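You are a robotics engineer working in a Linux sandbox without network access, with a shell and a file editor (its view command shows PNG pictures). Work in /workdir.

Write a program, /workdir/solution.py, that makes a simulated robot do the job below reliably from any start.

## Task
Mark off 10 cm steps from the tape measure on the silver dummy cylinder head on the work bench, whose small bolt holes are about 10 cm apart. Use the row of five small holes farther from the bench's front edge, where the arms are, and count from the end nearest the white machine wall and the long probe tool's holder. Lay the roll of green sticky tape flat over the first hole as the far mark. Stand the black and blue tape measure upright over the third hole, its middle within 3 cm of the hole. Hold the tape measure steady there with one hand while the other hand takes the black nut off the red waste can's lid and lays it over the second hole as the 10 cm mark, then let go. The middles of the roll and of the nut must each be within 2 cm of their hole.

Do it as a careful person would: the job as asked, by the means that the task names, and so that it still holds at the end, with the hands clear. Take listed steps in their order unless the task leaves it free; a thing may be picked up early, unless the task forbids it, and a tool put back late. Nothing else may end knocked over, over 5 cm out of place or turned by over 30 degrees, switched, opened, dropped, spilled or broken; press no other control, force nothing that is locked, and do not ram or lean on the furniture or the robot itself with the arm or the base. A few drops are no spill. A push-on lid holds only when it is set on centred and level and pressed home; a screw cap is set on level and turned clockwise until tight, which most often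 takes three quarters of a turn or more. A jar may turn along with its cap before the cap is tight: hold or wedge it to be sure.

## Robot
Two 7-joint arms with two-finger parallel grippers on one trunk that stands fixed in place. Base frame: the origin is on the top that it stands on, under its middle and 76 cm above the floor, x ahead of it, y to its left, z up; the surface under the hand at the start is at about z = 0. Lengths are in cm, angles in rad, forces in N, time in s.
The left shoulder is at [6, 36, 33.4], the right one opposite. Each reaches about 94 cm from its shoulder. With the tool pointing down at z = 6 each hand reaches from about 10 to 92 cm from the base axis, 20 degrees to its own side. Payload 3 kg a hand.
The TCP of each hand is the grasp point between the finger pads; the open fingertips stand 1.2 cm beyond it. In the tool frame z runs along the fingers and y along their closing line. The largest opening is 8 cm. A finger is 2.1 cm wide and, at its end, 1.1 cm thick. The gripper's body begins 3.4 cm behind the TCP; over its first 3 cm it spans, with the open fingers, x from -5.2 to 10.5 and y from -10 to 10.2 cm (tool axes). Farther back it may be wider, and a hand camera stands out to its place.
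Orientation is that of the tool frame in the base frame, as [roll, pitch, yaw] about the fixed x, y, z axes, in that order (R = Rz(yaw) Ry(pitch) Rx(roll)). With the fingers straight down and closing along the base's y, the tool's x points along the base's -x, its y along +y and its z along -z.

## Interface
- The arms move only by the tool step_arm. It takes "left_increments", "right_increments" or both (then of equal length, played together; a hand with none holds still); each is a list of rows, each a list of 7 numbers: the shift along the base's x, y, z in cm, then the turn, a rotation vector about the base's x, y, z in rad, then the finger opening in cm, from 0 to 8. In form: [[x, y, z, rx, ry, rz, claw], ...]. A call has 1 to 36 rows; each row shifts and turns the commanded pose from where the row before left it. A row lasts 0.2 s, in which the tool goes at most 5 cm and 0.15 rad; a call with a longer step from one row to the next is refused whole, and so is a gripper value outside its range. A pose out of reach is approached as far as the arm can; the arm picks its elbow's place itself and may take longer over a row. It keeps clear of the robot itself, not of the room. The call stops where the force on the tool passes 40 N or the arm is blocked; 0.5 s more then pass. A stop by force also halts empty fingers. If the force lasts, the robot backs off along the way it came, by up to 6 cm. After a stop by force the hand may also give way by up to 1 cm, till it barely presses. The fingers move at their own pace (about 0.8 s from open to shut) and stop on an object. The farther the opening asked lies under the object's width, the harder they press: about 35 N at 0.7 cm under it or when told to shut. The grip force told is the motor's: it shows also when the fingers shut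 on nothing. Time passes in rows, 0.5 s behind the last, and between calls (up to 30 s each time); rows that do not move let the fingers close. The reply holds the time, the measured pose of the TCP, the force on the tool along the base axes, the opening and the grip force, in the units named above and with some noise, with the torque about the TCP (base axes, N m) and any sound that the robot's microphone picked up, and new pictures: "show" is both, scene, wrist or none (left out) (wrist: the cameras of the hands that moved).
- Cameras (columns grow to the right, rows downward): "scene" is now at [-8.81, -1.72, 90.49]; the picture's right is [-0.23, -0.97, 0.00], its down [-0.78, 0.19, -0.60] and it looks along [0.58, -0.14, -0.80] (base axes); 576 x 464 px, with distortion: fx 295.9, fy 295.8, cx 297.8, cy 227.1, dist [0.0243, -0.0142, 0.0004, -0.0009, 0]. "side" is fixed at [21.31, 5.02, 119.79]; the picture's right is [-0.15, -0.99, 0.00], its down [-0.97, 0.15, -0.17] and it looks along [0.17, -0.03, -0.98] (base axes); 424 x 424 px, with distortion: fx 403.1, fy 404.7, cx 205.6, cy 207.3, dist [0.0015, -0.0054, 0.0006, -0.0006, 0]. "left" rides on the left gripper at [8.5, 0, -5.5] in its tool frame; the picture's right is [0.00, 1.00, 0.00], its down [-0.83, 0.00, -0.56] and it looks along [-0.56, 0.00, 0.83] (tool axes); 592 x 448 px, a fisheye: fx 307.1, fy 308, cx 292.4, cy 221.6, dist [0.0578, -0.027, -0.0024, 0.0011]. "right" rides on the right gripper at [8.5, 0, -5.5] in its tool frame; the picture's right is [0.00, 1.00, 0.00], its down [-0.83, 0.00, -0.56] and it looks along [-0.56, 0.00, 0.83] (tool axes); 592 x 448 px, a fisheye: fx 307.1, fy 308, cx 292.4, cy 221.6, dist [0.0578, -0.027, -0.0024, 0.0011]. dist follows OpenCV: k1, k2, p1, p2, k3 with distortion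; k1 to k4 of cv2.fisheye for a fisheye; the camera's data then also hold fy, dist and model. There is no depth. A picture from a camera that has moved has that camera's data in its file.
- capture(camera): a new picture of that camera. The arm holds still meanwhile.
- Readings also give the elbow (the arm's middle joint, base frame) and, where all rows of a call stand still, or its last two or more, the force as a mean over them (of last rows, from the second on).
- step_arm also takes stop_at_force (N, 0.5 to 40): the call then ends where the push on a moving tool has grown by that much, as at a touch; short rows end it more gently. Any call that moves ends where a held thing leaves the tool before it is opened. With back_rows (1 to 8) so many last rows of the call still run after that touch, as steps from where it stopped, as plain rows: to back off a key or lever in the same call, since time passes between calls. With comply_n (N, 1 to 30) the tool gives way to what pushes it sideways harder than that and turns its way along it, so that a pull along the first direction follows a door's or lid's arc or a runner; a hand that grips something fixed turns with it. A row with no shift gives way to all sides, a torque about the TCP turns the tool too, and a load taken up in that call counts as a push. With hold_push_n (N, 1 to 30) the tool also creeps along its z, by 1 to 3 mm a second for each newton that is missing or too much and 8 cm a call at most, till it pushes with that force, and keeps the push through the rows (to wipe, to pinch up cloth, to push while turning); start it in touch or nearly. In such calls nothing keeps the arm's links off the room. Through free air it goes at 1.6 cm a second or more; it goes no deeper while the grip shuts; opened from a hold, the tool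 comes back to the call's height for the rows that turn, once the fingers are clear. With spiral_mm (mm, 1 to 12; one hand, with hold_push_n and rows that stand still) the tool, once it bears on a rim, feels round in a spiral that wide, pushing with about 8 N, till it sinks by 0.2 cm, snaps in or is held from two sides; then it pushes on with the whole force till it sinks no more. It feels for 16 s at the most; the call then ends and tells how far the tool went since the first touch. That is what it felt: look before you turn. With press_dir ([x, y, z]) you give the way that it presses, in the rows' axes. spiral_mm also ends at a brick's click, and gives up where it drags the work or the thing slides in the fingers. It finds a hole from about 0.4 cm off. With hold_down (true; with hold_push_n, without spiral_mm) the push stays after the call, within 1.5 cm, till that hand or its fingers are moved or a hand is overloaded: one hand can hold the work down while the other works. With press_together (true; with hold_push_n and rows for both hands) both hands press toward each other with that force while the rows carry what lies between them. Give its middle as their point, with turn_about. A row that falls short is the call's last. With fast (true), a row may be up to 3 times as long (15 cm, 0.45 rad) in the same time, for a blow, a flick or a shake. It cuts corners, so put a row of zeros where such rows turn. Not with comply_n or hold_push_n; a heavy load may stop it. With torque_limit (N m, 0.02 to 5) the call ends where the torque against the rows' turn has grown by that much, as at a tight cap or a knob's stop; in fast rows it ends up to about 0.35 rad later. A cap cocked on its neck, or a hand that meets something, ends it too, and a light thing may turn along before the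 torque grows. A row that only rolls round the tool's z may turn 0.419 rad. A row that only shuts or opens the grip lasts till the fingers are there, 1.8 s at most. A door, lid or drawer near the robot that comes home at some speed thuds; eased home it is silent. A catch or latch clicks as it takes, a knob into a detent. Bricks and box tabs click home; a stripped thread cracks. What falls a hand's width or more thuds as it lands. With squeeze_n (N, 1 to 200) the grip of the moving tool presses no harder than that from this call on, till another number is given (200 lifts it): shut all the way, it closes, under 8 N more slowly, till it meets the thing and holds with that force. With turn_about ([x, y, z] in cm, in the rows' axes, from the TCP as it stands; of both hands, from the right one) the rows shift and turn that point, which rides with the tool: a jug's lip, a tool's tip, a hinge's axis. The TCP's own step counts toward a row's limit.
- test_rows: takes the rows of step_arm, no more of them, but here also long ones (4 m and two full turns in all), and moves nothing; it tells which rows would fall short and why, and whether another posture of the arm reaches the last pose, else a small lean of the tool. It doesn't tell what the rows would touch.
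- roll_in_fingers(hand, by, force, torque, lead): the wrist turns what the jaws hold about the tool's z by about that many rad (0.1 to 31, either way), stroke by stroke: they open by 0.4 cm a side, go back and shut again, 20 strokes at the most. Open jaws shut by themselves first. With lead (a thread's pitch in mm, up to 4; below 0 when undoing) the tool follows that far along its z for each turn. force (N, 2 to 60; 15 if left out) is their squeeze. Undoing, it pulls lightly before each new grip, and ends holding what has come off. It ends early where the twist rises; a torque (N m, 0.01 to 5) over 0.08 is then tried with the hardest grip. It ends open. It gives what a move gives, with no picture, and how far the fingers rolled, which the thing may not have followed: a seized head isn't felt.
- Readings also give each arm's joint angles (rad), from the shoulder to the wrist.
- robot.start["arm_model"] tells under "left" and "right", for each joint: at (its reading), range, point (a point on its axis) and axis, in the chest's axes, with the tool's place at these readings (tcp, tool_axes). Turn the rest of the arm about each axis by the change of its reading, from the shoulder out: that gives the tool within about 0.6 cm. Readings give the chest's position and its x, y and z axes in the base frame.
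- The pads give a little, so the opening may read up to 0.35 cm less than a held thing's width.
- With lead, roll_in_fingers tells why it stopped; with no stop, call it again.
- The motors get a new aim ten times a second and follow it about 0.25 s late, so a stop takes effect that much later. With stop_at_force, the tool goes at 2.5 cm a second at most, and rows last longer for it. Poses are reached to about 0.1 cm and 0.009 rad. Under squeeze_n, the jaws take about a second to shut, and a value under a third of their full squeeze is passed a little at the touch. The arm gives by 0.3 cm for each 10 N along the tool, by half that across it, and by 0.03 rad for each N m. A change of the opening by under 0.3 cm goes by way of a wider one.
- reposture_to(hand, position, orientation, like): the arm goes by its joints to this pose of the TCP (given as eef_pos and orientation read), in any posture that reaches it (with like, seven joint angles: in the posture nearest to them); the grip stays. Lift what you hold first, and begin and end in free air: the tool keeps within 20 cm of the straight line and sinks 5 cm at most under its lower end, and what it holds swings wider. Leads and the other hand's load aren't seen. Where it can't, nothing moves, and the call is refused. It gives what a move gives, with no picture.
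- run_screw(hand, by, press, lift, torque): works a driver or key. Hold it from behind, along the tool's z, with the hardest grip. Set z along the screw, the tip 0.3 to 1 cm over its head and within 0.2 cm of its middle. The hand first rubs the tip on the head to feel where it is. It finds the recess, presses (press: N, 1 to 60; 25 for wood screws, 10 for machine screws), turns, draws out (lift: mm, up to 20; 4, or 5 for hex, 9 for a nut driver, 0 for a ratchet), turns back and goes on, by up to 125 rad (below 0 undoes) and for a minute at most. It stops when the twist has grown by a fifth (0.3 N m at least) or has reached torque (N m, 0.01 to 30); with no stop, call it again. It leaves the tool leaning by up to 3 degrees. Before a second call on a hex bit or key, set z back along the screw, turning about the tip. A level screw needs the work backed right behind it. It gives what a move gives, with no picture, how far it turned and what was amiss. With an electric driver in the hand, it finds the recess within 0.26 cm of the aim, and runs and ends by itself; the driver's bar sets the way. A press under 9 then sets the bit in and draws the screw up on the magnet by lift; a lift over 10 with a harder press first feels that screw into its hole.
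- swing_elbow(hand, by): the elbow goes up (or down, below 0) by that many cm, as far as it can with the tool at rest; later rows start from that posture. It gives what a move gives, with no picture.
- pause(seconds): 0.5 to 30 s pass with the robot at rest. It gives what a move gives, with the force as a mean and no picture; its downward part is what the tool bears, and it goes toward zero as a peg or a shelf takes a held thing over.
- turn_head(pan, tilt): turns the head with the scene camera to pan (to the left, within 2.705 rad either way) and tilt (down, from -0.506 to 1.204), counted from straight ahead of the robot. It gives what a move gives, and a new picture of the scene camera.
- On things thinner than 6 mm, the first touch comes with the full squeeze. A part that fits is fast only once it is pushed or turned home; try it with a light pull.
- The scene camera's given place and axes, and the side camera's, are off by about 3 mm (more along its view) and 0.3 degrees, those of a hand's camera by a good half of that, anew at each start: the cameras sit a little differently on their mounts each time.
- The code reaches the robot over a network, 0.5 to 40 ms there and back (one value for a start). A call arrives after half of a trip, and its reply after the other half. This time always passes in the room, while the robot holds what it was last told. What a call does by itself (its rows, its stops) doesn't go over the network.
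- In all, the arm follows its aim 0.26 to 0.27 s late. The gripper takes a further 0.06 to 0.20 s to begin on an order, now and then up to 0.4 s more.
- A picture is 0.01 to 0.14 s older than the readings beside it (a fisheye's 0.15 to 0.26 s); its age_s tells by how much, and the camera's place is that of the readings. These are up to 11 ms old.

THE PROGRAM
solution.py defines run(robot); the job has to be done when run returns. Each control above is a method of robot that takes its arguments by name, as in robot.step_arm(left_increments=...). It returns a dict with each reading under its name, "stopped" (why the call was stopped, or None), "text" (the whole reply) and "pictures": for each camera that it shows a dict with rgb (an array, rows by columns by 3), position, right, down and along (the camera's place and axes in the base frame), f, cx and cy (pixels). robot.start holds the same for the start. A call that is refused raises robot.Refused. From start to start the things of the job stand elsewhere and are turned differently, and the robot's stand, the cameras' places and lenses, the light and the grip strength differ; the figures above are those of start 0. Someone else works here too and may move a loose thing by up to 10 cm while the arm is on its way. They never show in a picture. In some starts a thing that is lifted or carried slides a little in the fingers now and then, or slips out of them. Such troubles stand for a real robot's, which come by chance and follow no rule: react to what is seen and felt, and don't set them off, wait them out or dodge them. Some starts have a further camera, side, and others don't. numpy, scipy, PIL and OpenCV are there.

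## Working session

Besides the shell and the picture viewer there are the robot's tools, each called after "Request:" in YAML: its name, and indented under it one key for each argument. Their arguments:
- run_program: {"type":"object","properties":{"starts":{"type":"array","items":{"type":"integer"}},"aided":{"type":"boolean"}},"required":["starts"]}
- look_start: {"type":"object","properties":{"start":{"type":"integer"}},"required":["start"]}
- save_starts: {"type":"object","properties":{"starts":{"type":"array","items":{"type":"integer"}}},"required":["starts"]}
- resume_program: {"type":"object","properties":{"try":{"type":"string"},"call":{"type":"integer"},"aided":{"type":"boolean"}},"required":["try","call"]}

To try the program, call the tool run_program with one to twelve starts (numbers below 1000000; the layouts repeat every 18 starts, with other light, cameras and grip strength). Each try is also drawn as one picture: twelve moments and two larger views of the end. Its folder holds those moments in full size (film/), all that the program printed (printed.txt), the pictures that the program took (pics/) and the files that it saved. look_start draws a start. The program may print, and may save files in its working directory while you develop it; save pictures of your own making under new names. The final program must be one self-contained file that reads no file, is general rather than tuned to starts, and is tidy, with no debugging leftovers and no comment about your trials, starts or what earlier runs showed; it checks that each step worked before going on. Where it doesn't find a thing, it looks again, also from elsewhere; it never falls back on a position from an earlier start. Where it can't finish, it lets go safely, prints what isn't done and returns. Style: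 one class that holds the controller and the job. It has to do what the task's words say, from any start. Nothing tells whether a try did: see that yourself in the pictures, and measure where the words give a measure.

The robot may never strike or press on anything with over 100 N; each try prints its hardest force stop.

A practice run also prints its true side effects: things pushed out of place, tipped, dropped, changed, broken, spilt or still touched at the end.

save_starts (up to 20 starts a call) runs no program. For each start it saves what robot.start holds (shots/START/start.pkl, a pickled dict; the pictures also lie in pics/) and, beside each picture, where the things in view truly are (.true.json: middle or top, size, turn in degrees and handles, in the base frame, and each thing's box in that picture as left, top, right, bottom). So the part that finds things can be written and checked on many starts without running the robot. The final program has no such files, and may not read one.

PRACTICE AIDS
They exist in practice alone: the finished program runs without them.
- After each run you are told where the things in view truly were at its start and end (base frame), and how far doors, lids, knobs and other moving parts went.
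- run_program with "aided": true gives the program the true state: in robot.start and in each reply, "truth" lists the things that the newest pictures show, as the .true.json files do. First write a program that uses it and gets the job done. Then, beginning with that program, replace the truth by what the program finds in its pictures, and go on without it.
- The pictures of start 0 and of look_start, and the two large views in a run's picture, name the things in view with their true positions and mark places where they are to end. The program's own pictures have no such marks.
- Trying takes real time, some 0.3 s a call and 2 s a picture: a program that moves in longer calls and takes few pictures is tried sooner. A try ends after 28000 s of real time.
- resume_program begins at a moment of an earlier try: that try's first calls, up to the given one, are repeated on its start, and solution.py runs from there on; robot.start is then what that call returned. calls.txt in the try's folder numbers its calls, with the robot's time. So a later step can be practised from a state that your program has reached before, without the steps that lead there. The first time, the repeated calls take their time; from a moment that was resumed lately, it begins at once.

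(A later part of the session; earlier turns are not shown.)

```bash
cd /workdir && ls && wc -l src/*.py && cat src/a_head.py
```

```text
base.py
cam.py
dbg.py
kin.py
m1.txt
m2.txt
mock.py
mont.py
pics
runs
shots
solution.py
src
start0
t1.py
t2.py
t3.py
t4.py
t5.py
t6.py
t7.py
tab.py
v
  131 src/a_head.py
  223 src/c_robot.py
  237 src/e_job.py
   45 src/z_aided.py
  636 total
"""Marks off 10 cm steps on the dummy cylinder head with the roll, the tape measure and the nut.

Lengths are in cm. A hand's pose is [x, y, z, yaw, lean, side], angles in degrees: with all three
at 0 the fingers point down and the hand's camera is on the robot's side; lean lowers the camera
and side tips the line on which the fingers close. A thing's place is its middle and its axes.
"""
from collections import namedtuple

import cv2
import numpy as np
from scipy.spatial.distance import cdist
from scipy.spatial.transform import Rotation

HANDS = ("left", "right")
ROLL, TAPE, NUT = "roll", "tape measure", "nut"
HOLE_OF = {ROLL: 0, NUT: 1, TAPE: 2}
TRIES = 6

# The head: height of its plate, step of its holes, distance between its two rows, radii.
PLATE_Z, PITCH, ROW_GAP, BORE_R, HOLE_R = 11.4, 9.55, 9.5, 2.6, 0.63
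# The waste can. Its lid is a dish with a flat floor.
CAN_R, LID_R, RIM_Z, DISH_Z, DISH_R, DISH_SLOPE = 8.3, 8.6, 28.9, 26.0, 2.5, 0.57
POT_R, POT_Z = 4.0, 6.0
# Half sizes of the things along their own axes, z being up when they lie or stand as asked.
HALF = {ROLL: np.array([3.1, 3.1, 0.95]), TAPE: np.array([3.55, 1.6, 3.3]),
        NUT: np.array([0.92, 0.8, 0.4])}

# What stands round the head, as boxes from its first hole: ahead (from, to), left (from, to), top.
WALL_AHEAD, WALL_LEFT = 25.2, 7.7
FURNITURE = np.array([
    (-14.7, 5.0, -44.0, 2.2, PLATE_Z),            # the head
    (-16.0, 6.3, -45.0, 4.0, 4.5),                # its base
    (5.0, 7.0, -6.6, 3.1, 12.7),                  # its clamps
    (-16.6, -14.7, -6.6, 3.1, 12.7),
    (5.0, 7.0, -39.0, -32.0, 12.7),
    (-16.6, -14.7, -39.0, -32.0, 12.7),
    (-20.5, -11.3, 5.9, 54.0, 29.2),              # the probe tool in its holder
    (WALL_AHEAD, 90.0, WALL_LEFT, 90.0, 54.5),    # the white machine wall
    (-21.5, 90.0, 55.5, 120.0, 200.0),            # the wall on the left
    (-20.0, 10.0, -66.0, -45.0, 16.0),            # the head bolts and the control box
    (-20.0, 90.0, -120.0, -66.0, 200.0),          # the fence
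    (13.0, 28.0, -66.0, -36.5, 4.2),              # the bins
    (8.0, 14.4, -42.0, 5.5, 1.7),                 # the setting bar
])

# The hand in its tool frame: boxes (low corner, high corner) and balls (x, y, z, radius).
TIP, PAD = 1.2, 0.5
HAND_BOXES = (((-2.2, -10.2, -14.5), (2.2, 10.2, -3.4)), ((-5.3, -1.8, -7.8), (-2.2, 1.8, -4.0)))
HAND_BALLS = ((8.8, -0.6, -6.2, 1.9), (8.8, 0.6, -6.2, 1.9), (6.2, 0, -7.5, 0.9), (4, 0, -8.4, 1.0),
              (0, 0, -13.5, 4.6), (0, 0, -17, 4.6), (0, 0, -20.7, 4.8), (0, 0, -24.5, 4.6))
FINGER_TIP = ((-0.9, 0.0, -0.3), (0.9, 1.2, TIP))
FINGER_ROOT = ((-1.1, 0.8, -3.4), (1.1, 2.7, -1.6))
# The forearm's balls: distance from the wrist toward the elbow, distance to the side, radius.
FOREARM = np.array([(0, 0, 5.4), (0, 4, 5.4), (0, 8, 5.4), (5, 9, 4), (10, 8.5, 4), (15, 6.5, 4.5),
                    (20, 2.5, 6), (24, 0, 6.3), (28, 0, 6.3), (32, 0, 6.3), (37, 0, 6.3)])
REST = {"left": np.array([41.0, 14.0, 43.0, 0.0, -10.0, 0.0]),
        "right": np.array([41.0, -30.0, 42.0, 0.0, -10.0, 0.0])}
DOWN = np.diag([-1.0, 1.0, -1.0])
UP = np.array([0.0, 0.0, 1.0])

Place = namedtuple("Place", "middle axes")
Grasp = namedtuple("Grasp", "hand pose hover opening width")


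class Trouble(Exception):
    """A step failed in a way that another try may mend."""


class GiveUp(Exception):
    """The job can't be finished."""


def turned(yaw=0.0, lean=0.0, side=0.0):
    return Rotation.from_euler("ZXY", [yaw, side, -lean], degrees=True).as_matrix()


def tool_axes(pose):
    return turned(*pose[3:]) @ DOWN


def pose_of(position, axes):
    yaw, side, pitch = Rotation.from_matrix(axes @ DOWN).as_euler("ZXY", degrees=True)
    return np.array([*position, yaw, -pitch, side])


def shifted(pose, shift):
    return np.concatenate([pose[:3] + shift, pose[3:]])


def backed(pose, distance):
    """The pose drawn back along the fingers."""
    return shifted(pose, -distance * tool_axes(pose)[:, 2])


def spin(axis, angle):
    cross = np.array([[0, -axis[2], axis[1]], [axis[2], 0, -axis[0]], [-axis[1], axis[0], 0]])
    return np.eye(3) + np.sin(angle) * cross + (1 - np.cos(angle)) * cross @ cross


def box_balls(low, high, step=1.6, radius=0.4):
    """Small balls that line a box."""
    low, high = np.add(low, radius), np.subtract(high, radius)
    lines = [np.linspace(a, b, int(np.ceil((b - a) / step)) + 1) for a, b in zip(low, high)]
    points = np.stack(np.meshgrid(*lines), -1).reshape(-1, 3)
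    points = points[(np.isclose(points, low) | np.isclose(points, high)).any(1)]
    return np.c_[points, np.full(len(points), radius)]


def finger_balls(box, opening):
    one = box_balls(*box, radius=0.1) + (0, opening / 2, 0, 0)
    return np.vstack([one, one * (1, -1, 1, 1)])


def carried(balls, position, axes):
    return np.c_[balls[:, :3] @ axes.T + position, balls[:, 3]]


def outside(*excess):
    """Signed distance to a solid, from how far a point lies beyond each pair of its faces."""
    excess = np.stack(excess)
    return np.linalg.norm(np.maximum(excess, 0), axis=0) + np.minimum(excess.max(0), 0)


def ball_gap(first, second):
    return (cdist(first[:, :3], second[:, :3]) - first[:, 3:] - second[:, 3]).min()


def apart(first, second):
    return float(np.linalg.norm(np.subtract(first[:2], second[:2])))
```

```bash
cd /workdir && cat src/c_robot.py
```

```text
class Marker:
    """The controller of both arms and the marking job."""

    def __init__(self, robot):
        self.robot = robot
        self.state = dict(robot.start)
        self.arms = {hand: self.read_arm(robot.start, hand) for hand in HANDS}
        self.aim = {hand: self.measured(hand) for hand in HANDS}
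        self.claw = {hand: 8.0 for hand in HANDS}
        self.shell = np.vstack([box_balls(*box) for box in HAND_BOXES] + [HAND_BALLS])
        self.held = {}       # hand: (thing, its place in the tool frame, its width in the grip)
        self.seen = {}       # thing: its place when last seen or put down
        self.head = None     # the first hole; x across the rows away from the robot, y to the left
        self.can = None
        self.clutter = []    # x, y, radius and height of loose things that have to stay put

    # ---- Moving ----

    def measured(self, hand):
        axes = Rotation.from_euler("xyz", self.state[hand + "_orientation"]).as_matrix()
        return pose_of(self.state[hand + "_eef_pos"], axes)

    def joints(self, hand):
        return np.array(self.state[hand + "_joint angles"], float)

    def opening(self, hand):
        return self.state[hand + "_gripper_width"]

    def play(self, hand, poses, **options):
        """Takes the hand through the poses, one to a row. Tells why it was stopped, or None."""
        for first in range(0, len(poses), 36):
            part = poses[first:first + 36]
            rows = []
            for before, after in zip([self.aim[hand], *part], part):
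                turn = Rotation.from_matrix(tool_axes(after) @ tool_axes(before).T).as_rotvec()
                rows.append(np.r_[after[:3] - before[:3], turn, self.claw[hand]].tolist())
            reply = self.robot.step_arm(**{hand + "_increments": rows}, **options)
            self.state.update(reply)
            self.aim[hand] = self.measured(hand) if reply["stopped"] else part[-1]
            self.check_load(hand)
            if reply["stopped"]:
                return reply["stopped"]
        return None

    def check_load(self, hand):
        if hand in self.held and self.opening(hand) < 0.5 * self.held[hand][2]:
            thing = self.held.pop(hand)[0]
            self.seen.pop(thing, None)
            raise Trouble(f"the {thing} slipped out of the {hand} hand")

    def move(self, hand, *way, pace=3.5):
        """Goes smoothly through the poses, at most pace cm to a row, and comes to rest."""
        poses, start = [], self.aim[hand]
        for goal in way:
            span = max(np.linalg.norm(goal[:3] - start[:3]) / pace,
                       np.linalg.norm(goal[3:] - start[3:]) / 6.0)
            if span > 1e-3:
                share = np.linspace(0, 1, int(1.5 * span) + 3)[1:]
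                poses += [start + (goal - start) * s * s * (3 - 2 * s) for s in share]
            start = goal
        stopped = self.play(hand, poses + [start] * 2)
        if stopped:
            raise Trouble(f"the {hand} arm {stopped}")
        if np.linalg.norm(self.measured(hand)[:3] - start[:3]) > 0.8:
            self.aim[hand] = self.measured(hand)
            raise Trouble(f"the {hand} hand fell short of its goal")

    def feel(self, hand, goal, pace=0.12, force=3.0):
        """Creeps to the pose and stops at a touch. Tells whether there was one."""
        start = self.aim[hand]
        count = int(np.linalg.norm(goal[:3] - start[:3]) / pace) + 1
        poses = [start + (goal - start) * s for s in np.linspace(0, 1, count + 1)[1:]]
        return self.play(hand, poses, stop_at_force=force) is not None

    def set_claw(self, hand, opening):
        if opening != self.claw[hand]:
            self.claw[hand] = float(opening)
            self.play(hand, [self.aim[hand]] * 3)

    def travel(self, hand, goal):
        way, gap, _ = self.route(hand, self.aim[hand], self.joints(hand), goal)
        if gap < 0.2:
            raise Trouble(f"the {hand} hand has no clear way")
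        self.move(hand, *way)

    # ---- Keeping clear ----

    @staticmethod
    def read_arm(start, hand):
        model, chest = start["arm_model"][hand], np.array(start["chest axes"], float)
        axes = np.array(model["axis"]) @ chest
        return {"at": np.array(model["at"]), "range": np.array(model["range"]),
                "points": np.array(model["point"]) @ chest + start["chest position"],
                "axes": axes / np.linalg.norm(axes, axis=1, keepdims=True),
                "tcp": np.array(model["tcp"]) @ chest + start["chest position"],
                "tool": (np.array(model["tool_axes"]) @ chest).T}

    def chain(self, hand, joints):
        """Points and axes of the arm's joints, and the place of its tool."""
        arm, turn, shift, points, axes = self.arms[hand], np.eye(3), np.zeros(3), [], []
        for point, axis, angle in zip(arm["points"], arm["axes"], joints - arm["at"]):
            points.append(turn @ point + shift)
            axes.append(turn @ axis)
            turn = turn @ spin(axis, angle)
            shift = points[-1] - turn @ point
        return np.array(points), np.array(axes), turn @ arm["tcp"] + shift, turn @ arm["tool"]

    def follow(self, hand, joints, pose):
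        """The posture for a nearby pose with the least joint motion, or None if out of reach."""
        wanted, limits = tool_axes(pose), self.arms[hand]["range"]
        for _ in range(6):
            points, axes, tcp, tool = self.chain(hand, joints)
            error = np.r_[(pose[:3] - tcp) / 100, np.cross(tool.T, wanted.T).sum(0) / 2]
            if np.abs(error).max() < 1e-3:
                return joints
            jacobian = np.vstack([np.cross(axes, tcp - points).T / 100, axes.T])
            step = np.linalg.solve(jacobian @ jacobian.T + 1e-5 * np.eye(6), error) @ jacobian
            joints = np.clip(joints + step, limits[:, 0] + 0.01, limits[:, 1] - 0.01)
        return None

    def hand_balls(self, hand, opening=None, tips=True):
        """The hand and what it holds, in the tool frame."""
        opening = self.opening(hand) if opening is None else opening
        balls = [self.shell, finger_balls(FINGER_ROOT, opening)]
        if tips:
            balls.append(finger_balls(FINGER_TIP, opening))
            if hand in self.held:
                thing, place, _ = self.held[hand]
                balls.append(carried(box_balls(-HALF[thing], HALF[thing], radius=0.3), *place))
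        return np.vstack(balls)

    def arm_balls(self, hand, joints):
        points, axes, tcp, tool = self.chain(hand, joints)
        wrist, elbow = points[4], points[3]
        along = axes[4] * np.sign(axes[4] @ (elbow - wrist))
        side = axes[5] * (1 if hand == "right" else -1)
        forearm = np.c_[wrist + FOREARM[:, :1] * along + FOREARM[:, 1:2] * side, FOREARM[:, 2]]
        others = [(*(elbow + d * axes[3]), 6.3) for d in (-6, 0, 6)]
        others.append((*(wrist + tcp - 20.7 * tool[:, 2]) / 2, 5.2))
        return np.vstack([forearm, others])

    def other_arm(self, hand):
        other = HANDS[1 - HANDS.index(hand)]
        pose = self.aim[other]
        return np.vstack([carried(self.hand_balls(other), pose[:3], tool_axes(pose)),
                          self.arm_balls(other, self.joints(other))])

    def from_head(self, points):
        return (points - self.head.middle) @ self.head.axes + PLATE_Z * UP

    def dish(self, points):
        """Height of the lid's dish under the points."""
        radius = np.linalg.norm(points[..., :2] - self.can, axis=-1)
        return np.minimum(DISH_Z + DISH_SLOPE * np.maximum(radius - DISH_R, 0), RIM_Z)

    def room_gap(self, balls, ignore=None):
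        """The least distance from the balls to the bench and all on it but one thing."""
        points = balls[:, :3]
        gaps = [points[:, 2]]
        if self.head is not None:
            u, v, z = self.from_head(points).T[:, :, None]
            near, far, right, left, top = FURNITURE.T
            gaps.append(outside(np.maximum(near - u, u - far), np.maximum(right - v, v - left),
                                z - top).min(1))
        if self.can is not None:
            radius = np.linalg.norm(points[:, :2] - self.can, axis=1)
            gaps.append(outside(radius - LID_R - 0.2, points[:, 2] - self.dish(points)))
            ears = np.abs(points - (*self.can, 25.5)) - (3.0, LID_R + 2.4, 3.4)
            gaps.append(np.maximum(outside(*ears.T), LID_R - radius))
        for x, y, radius, top in self.clutter:
            gaps.append(outside(np.linalg.norm(points[:, :2] - (x, y), axis=1) - radius,
                                points[:, 2] - top))
        for thing, place in self.seen.items():
            if thing != ignore:
                gaps.append(outside(*(np.abs((points - place.middle) @ place.axes) - HALF[thing]).T))
        return float((np.min(gaps, 0) - balls[:, 3]).min())

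    def sweep(self, hand, start, joints, way, balls, ignore=None, enough=-np.inf):
        """The least gap of arm and hand along the way, and the posture at its end."""
        least, other = np.inf, self.other_arm(hand)
        for goal in way:
            span = max(np.linalg.norm(goal[:3] - start[:3]) / 2.0,
                       np.linalg.norm(goal[3:] - start[3:]) / 8.0)
            for share in np.linspace(0, 1, int(span) + 2)[1:]:
                pose = start + (goal - start) * share
                joints = self.follow(hand, joints, pose)
                if joints is None:
                    return -np.inf, None
                arm = self.arm_balls(hand, joints) + (0, 0, 0, 0.7)
                body = np.vstack([carried(balls, pose[:3], tool_axes(pose)), arm])
                least = min(least, self.room_gap(body, ignore), ball_gap(body, other))
                if least < enough:
                    return least, None
            start = goal
        return least, joints

    def route(self, hand, start, joints, goal, balls=None):
        """The lowest way to the goal with room to spare: its poses, its gap, its last posture."""
        balls = self.hand_balls(hand) if balls is None else balls
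        other = self.other_arm(hand)
        ends = [carried(balls, pose[:3], tool_axes(pose)) for pose in (start, goal)]
        wanted = min(2.5, *(min(self.room_gap(end), ball_gap(end, other)) - 0.1 for end in ends))
        best = ([goal], -np.inf, None)
        for way in self.ways(hand, start, goal):
            gap, posture = self.sweep(hand, start, joints, way, balls, enough=best[1])
            if gap > best[1]:
                best = (way, gap, posture)
            if gap >= wanted:
                break
        return best

    @staticmethod
    def ways(hand, start, goal):
        """Straight there, then over the top ever higher, also by way of the hand's own side."""
        yield [goal]
        lowest = max(start[2], goal[2])
        for height in [lowest, *np.arange(lowest + 4, max(lowest + 5, 48), 5)]:
            first, last = shifted(start, (height - start[2]) * UP), shifted(goal, (height - goal[2]) * UP)
            yield [first, last, goal]
            for spot in ((first[:3] + last[:3]) / 2, np.array([42, REST[hand][1] - 8, height])):
                for angles in (start[3:], goal[3:]):
                    yield [first, np.r_[spot, angles], last, goal]
```

```bash
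cd /workdir && cat src/e_job.py src/z_aided.py
```

```text
    # ---- Taking and putting ----

    def hole(self, thing):
        return self.head.middle - HOLE_OF[thing] * PITCH * self.head.axes[:, 1]

    def grips(self, thing, place, hands):
        """Ways to grip the thing as it lies: (cost, hand, pose, opening, width)."""
        heading = np.degrees(np.arctan2(place.axes[1, 0], place.axes[0, 0]))
        for hand in hands:
            own = 1 if hand == "right" else -1
            if thing == ROLL:
                for yaw in own * np.arange(-60, 121, 10):
                    for lean in (0, 10, 15, 20, 25, 30):
                        pose = backed(np.r_[place.middle, yaw, lean, 0], PAD)
                        pose[2] = place.middle[2] - HALF[ROLL][2] + 0.25 + self.reach(pose)
                        cost = 0.015 * lean + 0.003 * abs(yaw) + 0.3 * (hand == "right")
                        yield cost, hand, pose, 8.0, 2 * HALF[ROLL][0]
            elif thing == TAPE:
                for yaw in own * ((own * heading + np.array([0, 180]) + 100) % 360 - 100):
                    for lean in (0, 10, -10, 20):
                        for side in (0, -8, 8, -16, 16):
                            pose = np.r_[place.middle + 1.6 * UP, yaw, lean, side]
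                            cost = 0.01 * abs(lean) + 0.1 * abs(side) + 0.004 * abs(yaw - 90 * own)
                            yield cost, hand, pose, 7.0, 2 * HALF[TAPE][1]
            else:
                for yaw in own * ((own * heading + 60 * np.arange(6) + 100) % 360 - 100):
                    for lean in (8, 0):
                        for slide in (0.0, 0.35, -0.35):
                            pose = backed(np.r_[place.middle, yaw, lean, 0], PAD + 0.3)
                            pose = shifted(pose, slide * turned(yaw)[:, 0])
                            pose[2] = self.lowest_grip(pose, place, 2.1)
                            depth = pose[2] - TIP - (place.middle[2] - HALF[NUT][2])
                            cost = 4 * depth + 0.6 * abs(slide) + 0.003 * abs(yaw) + 0.02 * (8 - lean)
                            yield cost, hand, pose, 3.0, 2 * HALF[NUT][1]

    @staticmethod
    def reach(pose):
        """How far the fingertips stand under the TCP."""
        return -carried(finger_balls(FINGER_TIP, 0), 0, tool_axes(pose))[:, 2].min() + 0.1

    def lowest_grip(self, pose, place, opening):
        """The TCP's height at which the fingertips touch what the nut lies on."""
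        tips = carried(finger_balls(FINGER_TIP, opening), pose[:3], tool_axes(pose))
        floor = place.middle[2] - HALF[NUT][2]
        if self.on_lid(place):
            floor = self.dish(tips)
        return pose[2] + (floor - tips[:, 2] + tips[:, 3]).max()

    def on_lid(self, place):
        return apart(place.middle, self.can) < LID_R and place.middle[2] > DISH_Z - 2

    def plan_grasp(self, thing, options):
        """The option with the most room for its cost that the arm can also get to."""
        ranked, others = [], {hand: self.other_arm(hand) for hand in HANDS}
        for cost, hand, pose, opening, width in options:
            axes = tool_axes(pose)
            body = carried(self.hand_balls(hand, opening, tips=False), pose[:3], axes)
            tips = carried(finger_balls(FINGER_TIP, opening), pose[:3] + UP, axes)
            gap = min(self.room_gap(body, thing), self.room_gap(tips, thing) + 0.8,
                      ball_gap(body, others[hand]))
            if gap > 0.1:
                ranked.append((cost - 1.5 * min(gap, 1.0) - 0.5 * min(gap, 2.5), hand, pose, opening, width))
        ranked.sort(key=lambda option: option[0])
        best, best_gap = None, 0.1
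        for _, hand, pose, opening, width in ranked[:30]:
            hover = backed(pose, 9.0)
            _, gap, joints = self.route(hand, self.aim[hand], self.joints(hand), hover,
                                        self.hand_balls(hand, opening))
            if gap > best_gap:
                body = self.hand_balls(hand, opening, tips=False)
                gap = min(gap, self.sweep(hand, hover, joints, [pose], body, thing)[0])
            if gap > best_gap:
                best, best_gap = Grasp(hand, pose, hover, opening, width), gap
            if best_gap > 0.5:
                break
        if best is None:
            raise Trouble(f"there is no room to grip the {thing}")
        return best

    def approach(self, thing, options):
        """Brings open fingers just over the thing, following it if it has been moved."""
        for _ in range(TRIES):
            place = self.seen[thing]
            grasp = self.plan_grasp(thing, options(place))
            hand, pose = grasp.hand, grasp.pose
            for other in HANDS:
                if other != hand and other not in self.held:
                    self.travel(other, REST[other])
            self.set_claw(hand, grasp.opening)
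            self.travel(hand, grasp.hover)
            for back in (9.0, 4.0 if thing == TAPE else 2.5):
                self.move(hand, backed(pose, back), pace=1.5)
                now = self.sight(thing, hand)
                if now is None:
                    self.move(hand, backed(pose, 9.0))
                    raise Trouble(f"the {thing} is no longer there")
                if self.has_moved(thing, place, now):
                    self.move(hand, backed(pose, 9.0))
                    break
                pose = shifted(grasp.pose, now.middle - place.middle)
            else:
                self.move(hand, backed(pose, back), pace=1.0)
                return grasp._replace(pose=pose)
        raise Trouble(f"the {thing} doesn't stay in one place")

    @staticmethod
    def has_moved(thing, before, now):
        fold = {ROLL: 0, TAPE: 2, NUT: 6}[thing]
        turn = before.axes.T @ now.axes
        twist = abs(np.angle(np.exp(1j * fold * np.arctan2(turn[1, 0], turn[0, 0])))) / max(fold, 1)
        return np.linalg.norm(now.middle - before.middle) > 0.6 or twist > np.radians(8)

    def grip(self, thing, options):
        """Closes a hand on the thing where it rests, and tells which hand."""
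        hand, pose, _, opening, width = self.approach(thing, options)
        if thing == NUT:
            self.feel(hand, shifted(pose, UP), pace=0.25)
            self.feel(hand, shifted(pose, -0.5 * UP), pace=0.08, force=2.5)
            if self.aim[hand][2] < pose[2] + 0.5:
                self.set_claw(hand, 2.1)
                self.feel(hand, shifted(self.aim[hand], -0.6 * UP), pace=0.06, force=2.5)
                self.move(hand, shifted(self.aim[hand], 0.06 * UP))
        else:
            self.feel(hand, pose, pace=0.25, force=4.0)
        if self.aim[hand][2] < pose[2] + 0.5:
            self.set_claw(hand, 0.0)
            if abs(self.opening(hand) - width) < 0.5:
                place, now = self.seen.pop(thing), self.measured(hand)
                axes = tool_axes(now)
                middle = (place.middle - now[:3]) @ axes * (1, 0, 1)
                self.held[hand] = (thing, Place(middle, axes.T @ place.axes), self.opening(hand))
                return hand
        self.set_claw(hand, opening)
        self.move(hand, backed(self.aim[hand], 9.0), pace=1.5)
        raise Trouble(f"the fingers missed the {thing}")

    def plan_landing(self, hand, thing, spot, yaws):
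        """The hand's pose that has the held thing upright on the spot, with the most room."""
        _, (middle, axes), width = self.held[hand]
        start, joints = self.aim[hand], self.joints(hand)
        upright = pose_of(spot, axes.T)
        body = self.hand_balls(hand, self.parting(thing, width), tips=False)
        best, best_gap = None, 0.1
        for yaw in yaws:
            pose = np.r_[spot + HALF[thing][2] * UP, yaw, upright[4:]]
            pose = shifted(pose, -tool_axes(pose) @ middle)
            hover = shifted(pose, 3.0 * UP)
            way, gap, posture = self.route(hand, start, joints, hover)
            if gap > best_gap:
                gap = min(gap, self.sweep(hand, hover, posture, [pose, backed(pose, 9.0)], body)[0])
            if gap > best_gap:
                best, best_gap = (pose, way), gap
            if best_gap > 0.9:
                break
        if best is None:
            raise Trouble(f"there is no room to put the {thing} down")
        return best

    @staticmethod
    def parting(thing, width):
        """The opening that sets a thing free."""
        return min(8.0, width + (1.6 if thing == NUT else 3.0))

    def put(self, hand, thing, spot, yaws):
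        """Carries the held thing to the spot, lowers it till it rests there and lets go."""
        pose, way = self.plan_landing(hand, thing, spot, yaws)
        self.move(hand, *way, pace=2.5)
        self.feel(hand, shifted(pose, 0.8 * UP), pace=0.25) or self.feel(hand, shifted(pose, -0.8 * UP))
        self.let_go(hand)

    def let_go(self, hand):
        thing, (middle, axes), width = self.held.pop(hand)
        now = self.measured(hand)
        self.seen[thing] = Place(now[:3] + tool_axes(now) @ middle, tool_axes(now) @ axes)
        self.set_claw(hand, self.parting(thing, width))
        self.move(hand, backed(self.aim[hand], 9.0), pace=1.5)

    def in_place(self, thing, within):
        place = self.seen.get(thing)
        return (place is not None and apart(place.middle, self.hole(thing)) < within
                and abs(place.middle[2] - PLATE_Z - HALF[thing][2]) < 0.6 and place.axes[2, 2] > 0.95)

    def bring(self, thing, hands):
        """One try at getting the thing over its hole, ending with a look at it."""
        if thing not in self.seen:
            self.search(thing)
        hand = self.grip(thing, lambda place: self.grips(thing, place, hands))
        self.move(hand, backed(self.aim[hand], 3.0), pace=1.0)
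        heading = np.degrees(np.arctan2(self.head.axes[1, 0], self.head.axes[0, 0]))
        if thing == ROLL:
            yaws = sorted(np.arange(-90, 91, 15), key=lambda yaw: abs(yaw - self.aim[hand][3] / 2))
        else:
            yaws = heading + (1 if hand == "right" else -1) * np.array([90, 85, 95, 80, 100])
        self.put(hand, thing, self.hole(thing), yaws)
        self.sight(thing, hand)

    # ---- The job ----

    def persist(self, what, step, done):
        """Repeats a step till it is seen to be done."""
        for _ in range(TRIES):
            if done():
                return
            try:
                step()
            except Trouble as trouble:
                print(f"While trying to {what}: {trouble}.")
                self.recover()
        if not done():
            raise GiveUp(f"could not {what}")

    def recover(self):
        pass

    def hold_tape(self):
        def options(place):
            heading = np.degrees(np.arctan2(place.axes[1, 0], place.axes[0, 0])) % 180
            for lean in (18, 15, 22):
                pose = np.r_[place.middle + 1.6 * UP, heading, lean, 0]
                yield 0.1 * abs(lean - 18), "right", pose, 6.0, 2 * HALF[TAPE][1]
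        self.travel("left", REST["left"])
        self.grip(TAPE, options)
        self.steadied = True

    def run(self):
        self.survey()
        self.persist("lay the roll over the first hole", lambda: self.bring(ROLL, HANDS),
                     lambda: self.in_place(ROLL, 1.0))
        self.persist("stand the tape measure over the third hole", lambda: self.bring(TAPE, ["right"]),
                     lambda: self.in_place(TAPE, 1.0))
        self.persist("hold the tape measure", self.hold_tape, lambda: "right" in self.held)
        self.persist("lay the nut over the second hole", lambda: self.bring(NUT, ["left"]),
                     lambda: self.in_place(NUT, 1.0))
        self.travel("left", REST["left"])
        self.let_go("right")
        self.travel("right", REST["right"])


NAMES={'insulating tape':ROLL,'tape measure':TAPE,'black nut':NUT}
class Aided(Marker):
    n=0
    def snap(s,cam):
        import pickle
        o=s.robot.capture(camera=cam)
        T=o['truth']; T=T['things'] if isinstance(T,dict) else T
        T={t['name']:t for t in T}
        s.n+=1
        pickle.dump(dict(cam=cam,pic=o['pictures'][cam],truth=T,held=dict((h,v[0]) for h,v in s.held.items()),opening={h:s.opening(h) for h in HANDS},aim={h:s.measured(h) for h in HANDS}),open(f'snap{s.n:03d}.pkl','wb'))
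        return T
    def take(s,T,things):
        for n,t in T.items():
            if NAMES.get(n) in things:
                k=NAMES[n]; s.seen[k]=Place(np.array(t['centre']),turned(t['yaw']+(30 if k==NUT else 0)-(0 if k!=NUT else 0)))
                print('   see',k,t['centre'],t['yaw'],t['tilt'],'t',s.state['t'])
                if t['tilt']>15: raise GiveUp('tilted')
    def survey(s):
        T={}
        for h in HANDS: s.move(h,REST[h])
        for c in('left','right','scene'): T.update(s.snap(c))
        c=T['dummy head on the bench']['centre']; s.head=Place(np.array([37.7,c[1]+20.3,PLATE_Z]),np.eye(3))
        s.can=np.array(T['waste can lid']['centre'][:2])
        s.clutter=[(*(s.can-(7,28.7)),4,6)]
        s.take(T,NAMES.values())
    def sight(s,thing,hand):
        s.seen.pop(thing,None); s.take(s.snap(hand),[thing]); return s.seen.get(thing)
    def search(s,thing):
        for h in HANDS:
            if h not in s.held:
                s.set_claw(h,8); s.travel(h,REST[h]); s.take(s.snap(h),[thing])
        if thing not in s.seen: s.take(s.snap('scene'),[thing])
        if thing not in s.seen: raise GiveUp('lost')
    def play(s,hand,poses,**k):
        try: r=Marker.play(s,hand,poses,**k)
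        finally:
            st=s.state
            print(f"  t{st['t']} {hand} {np.round(s.measured(hand),1).tolist()} w{s.opening(hand)} F{st[hand+'_ft_force']} q4 {s.joints(hand)[3]}",(st['stopped'] or '')[:110],[l for l in st['text'].split('\n') if any(w in l for w in('leant','sound','hardest','heard','slid','short'))])
        return r
def run(robot):
    m=Aided(robot)
    try: m.run()
    except (GiveUp,Trouble) as e: print('GIVEUP',e)
    print('END',{k:np.round(v.middle,1).tolist() for k,v in m.seen.items()})
```

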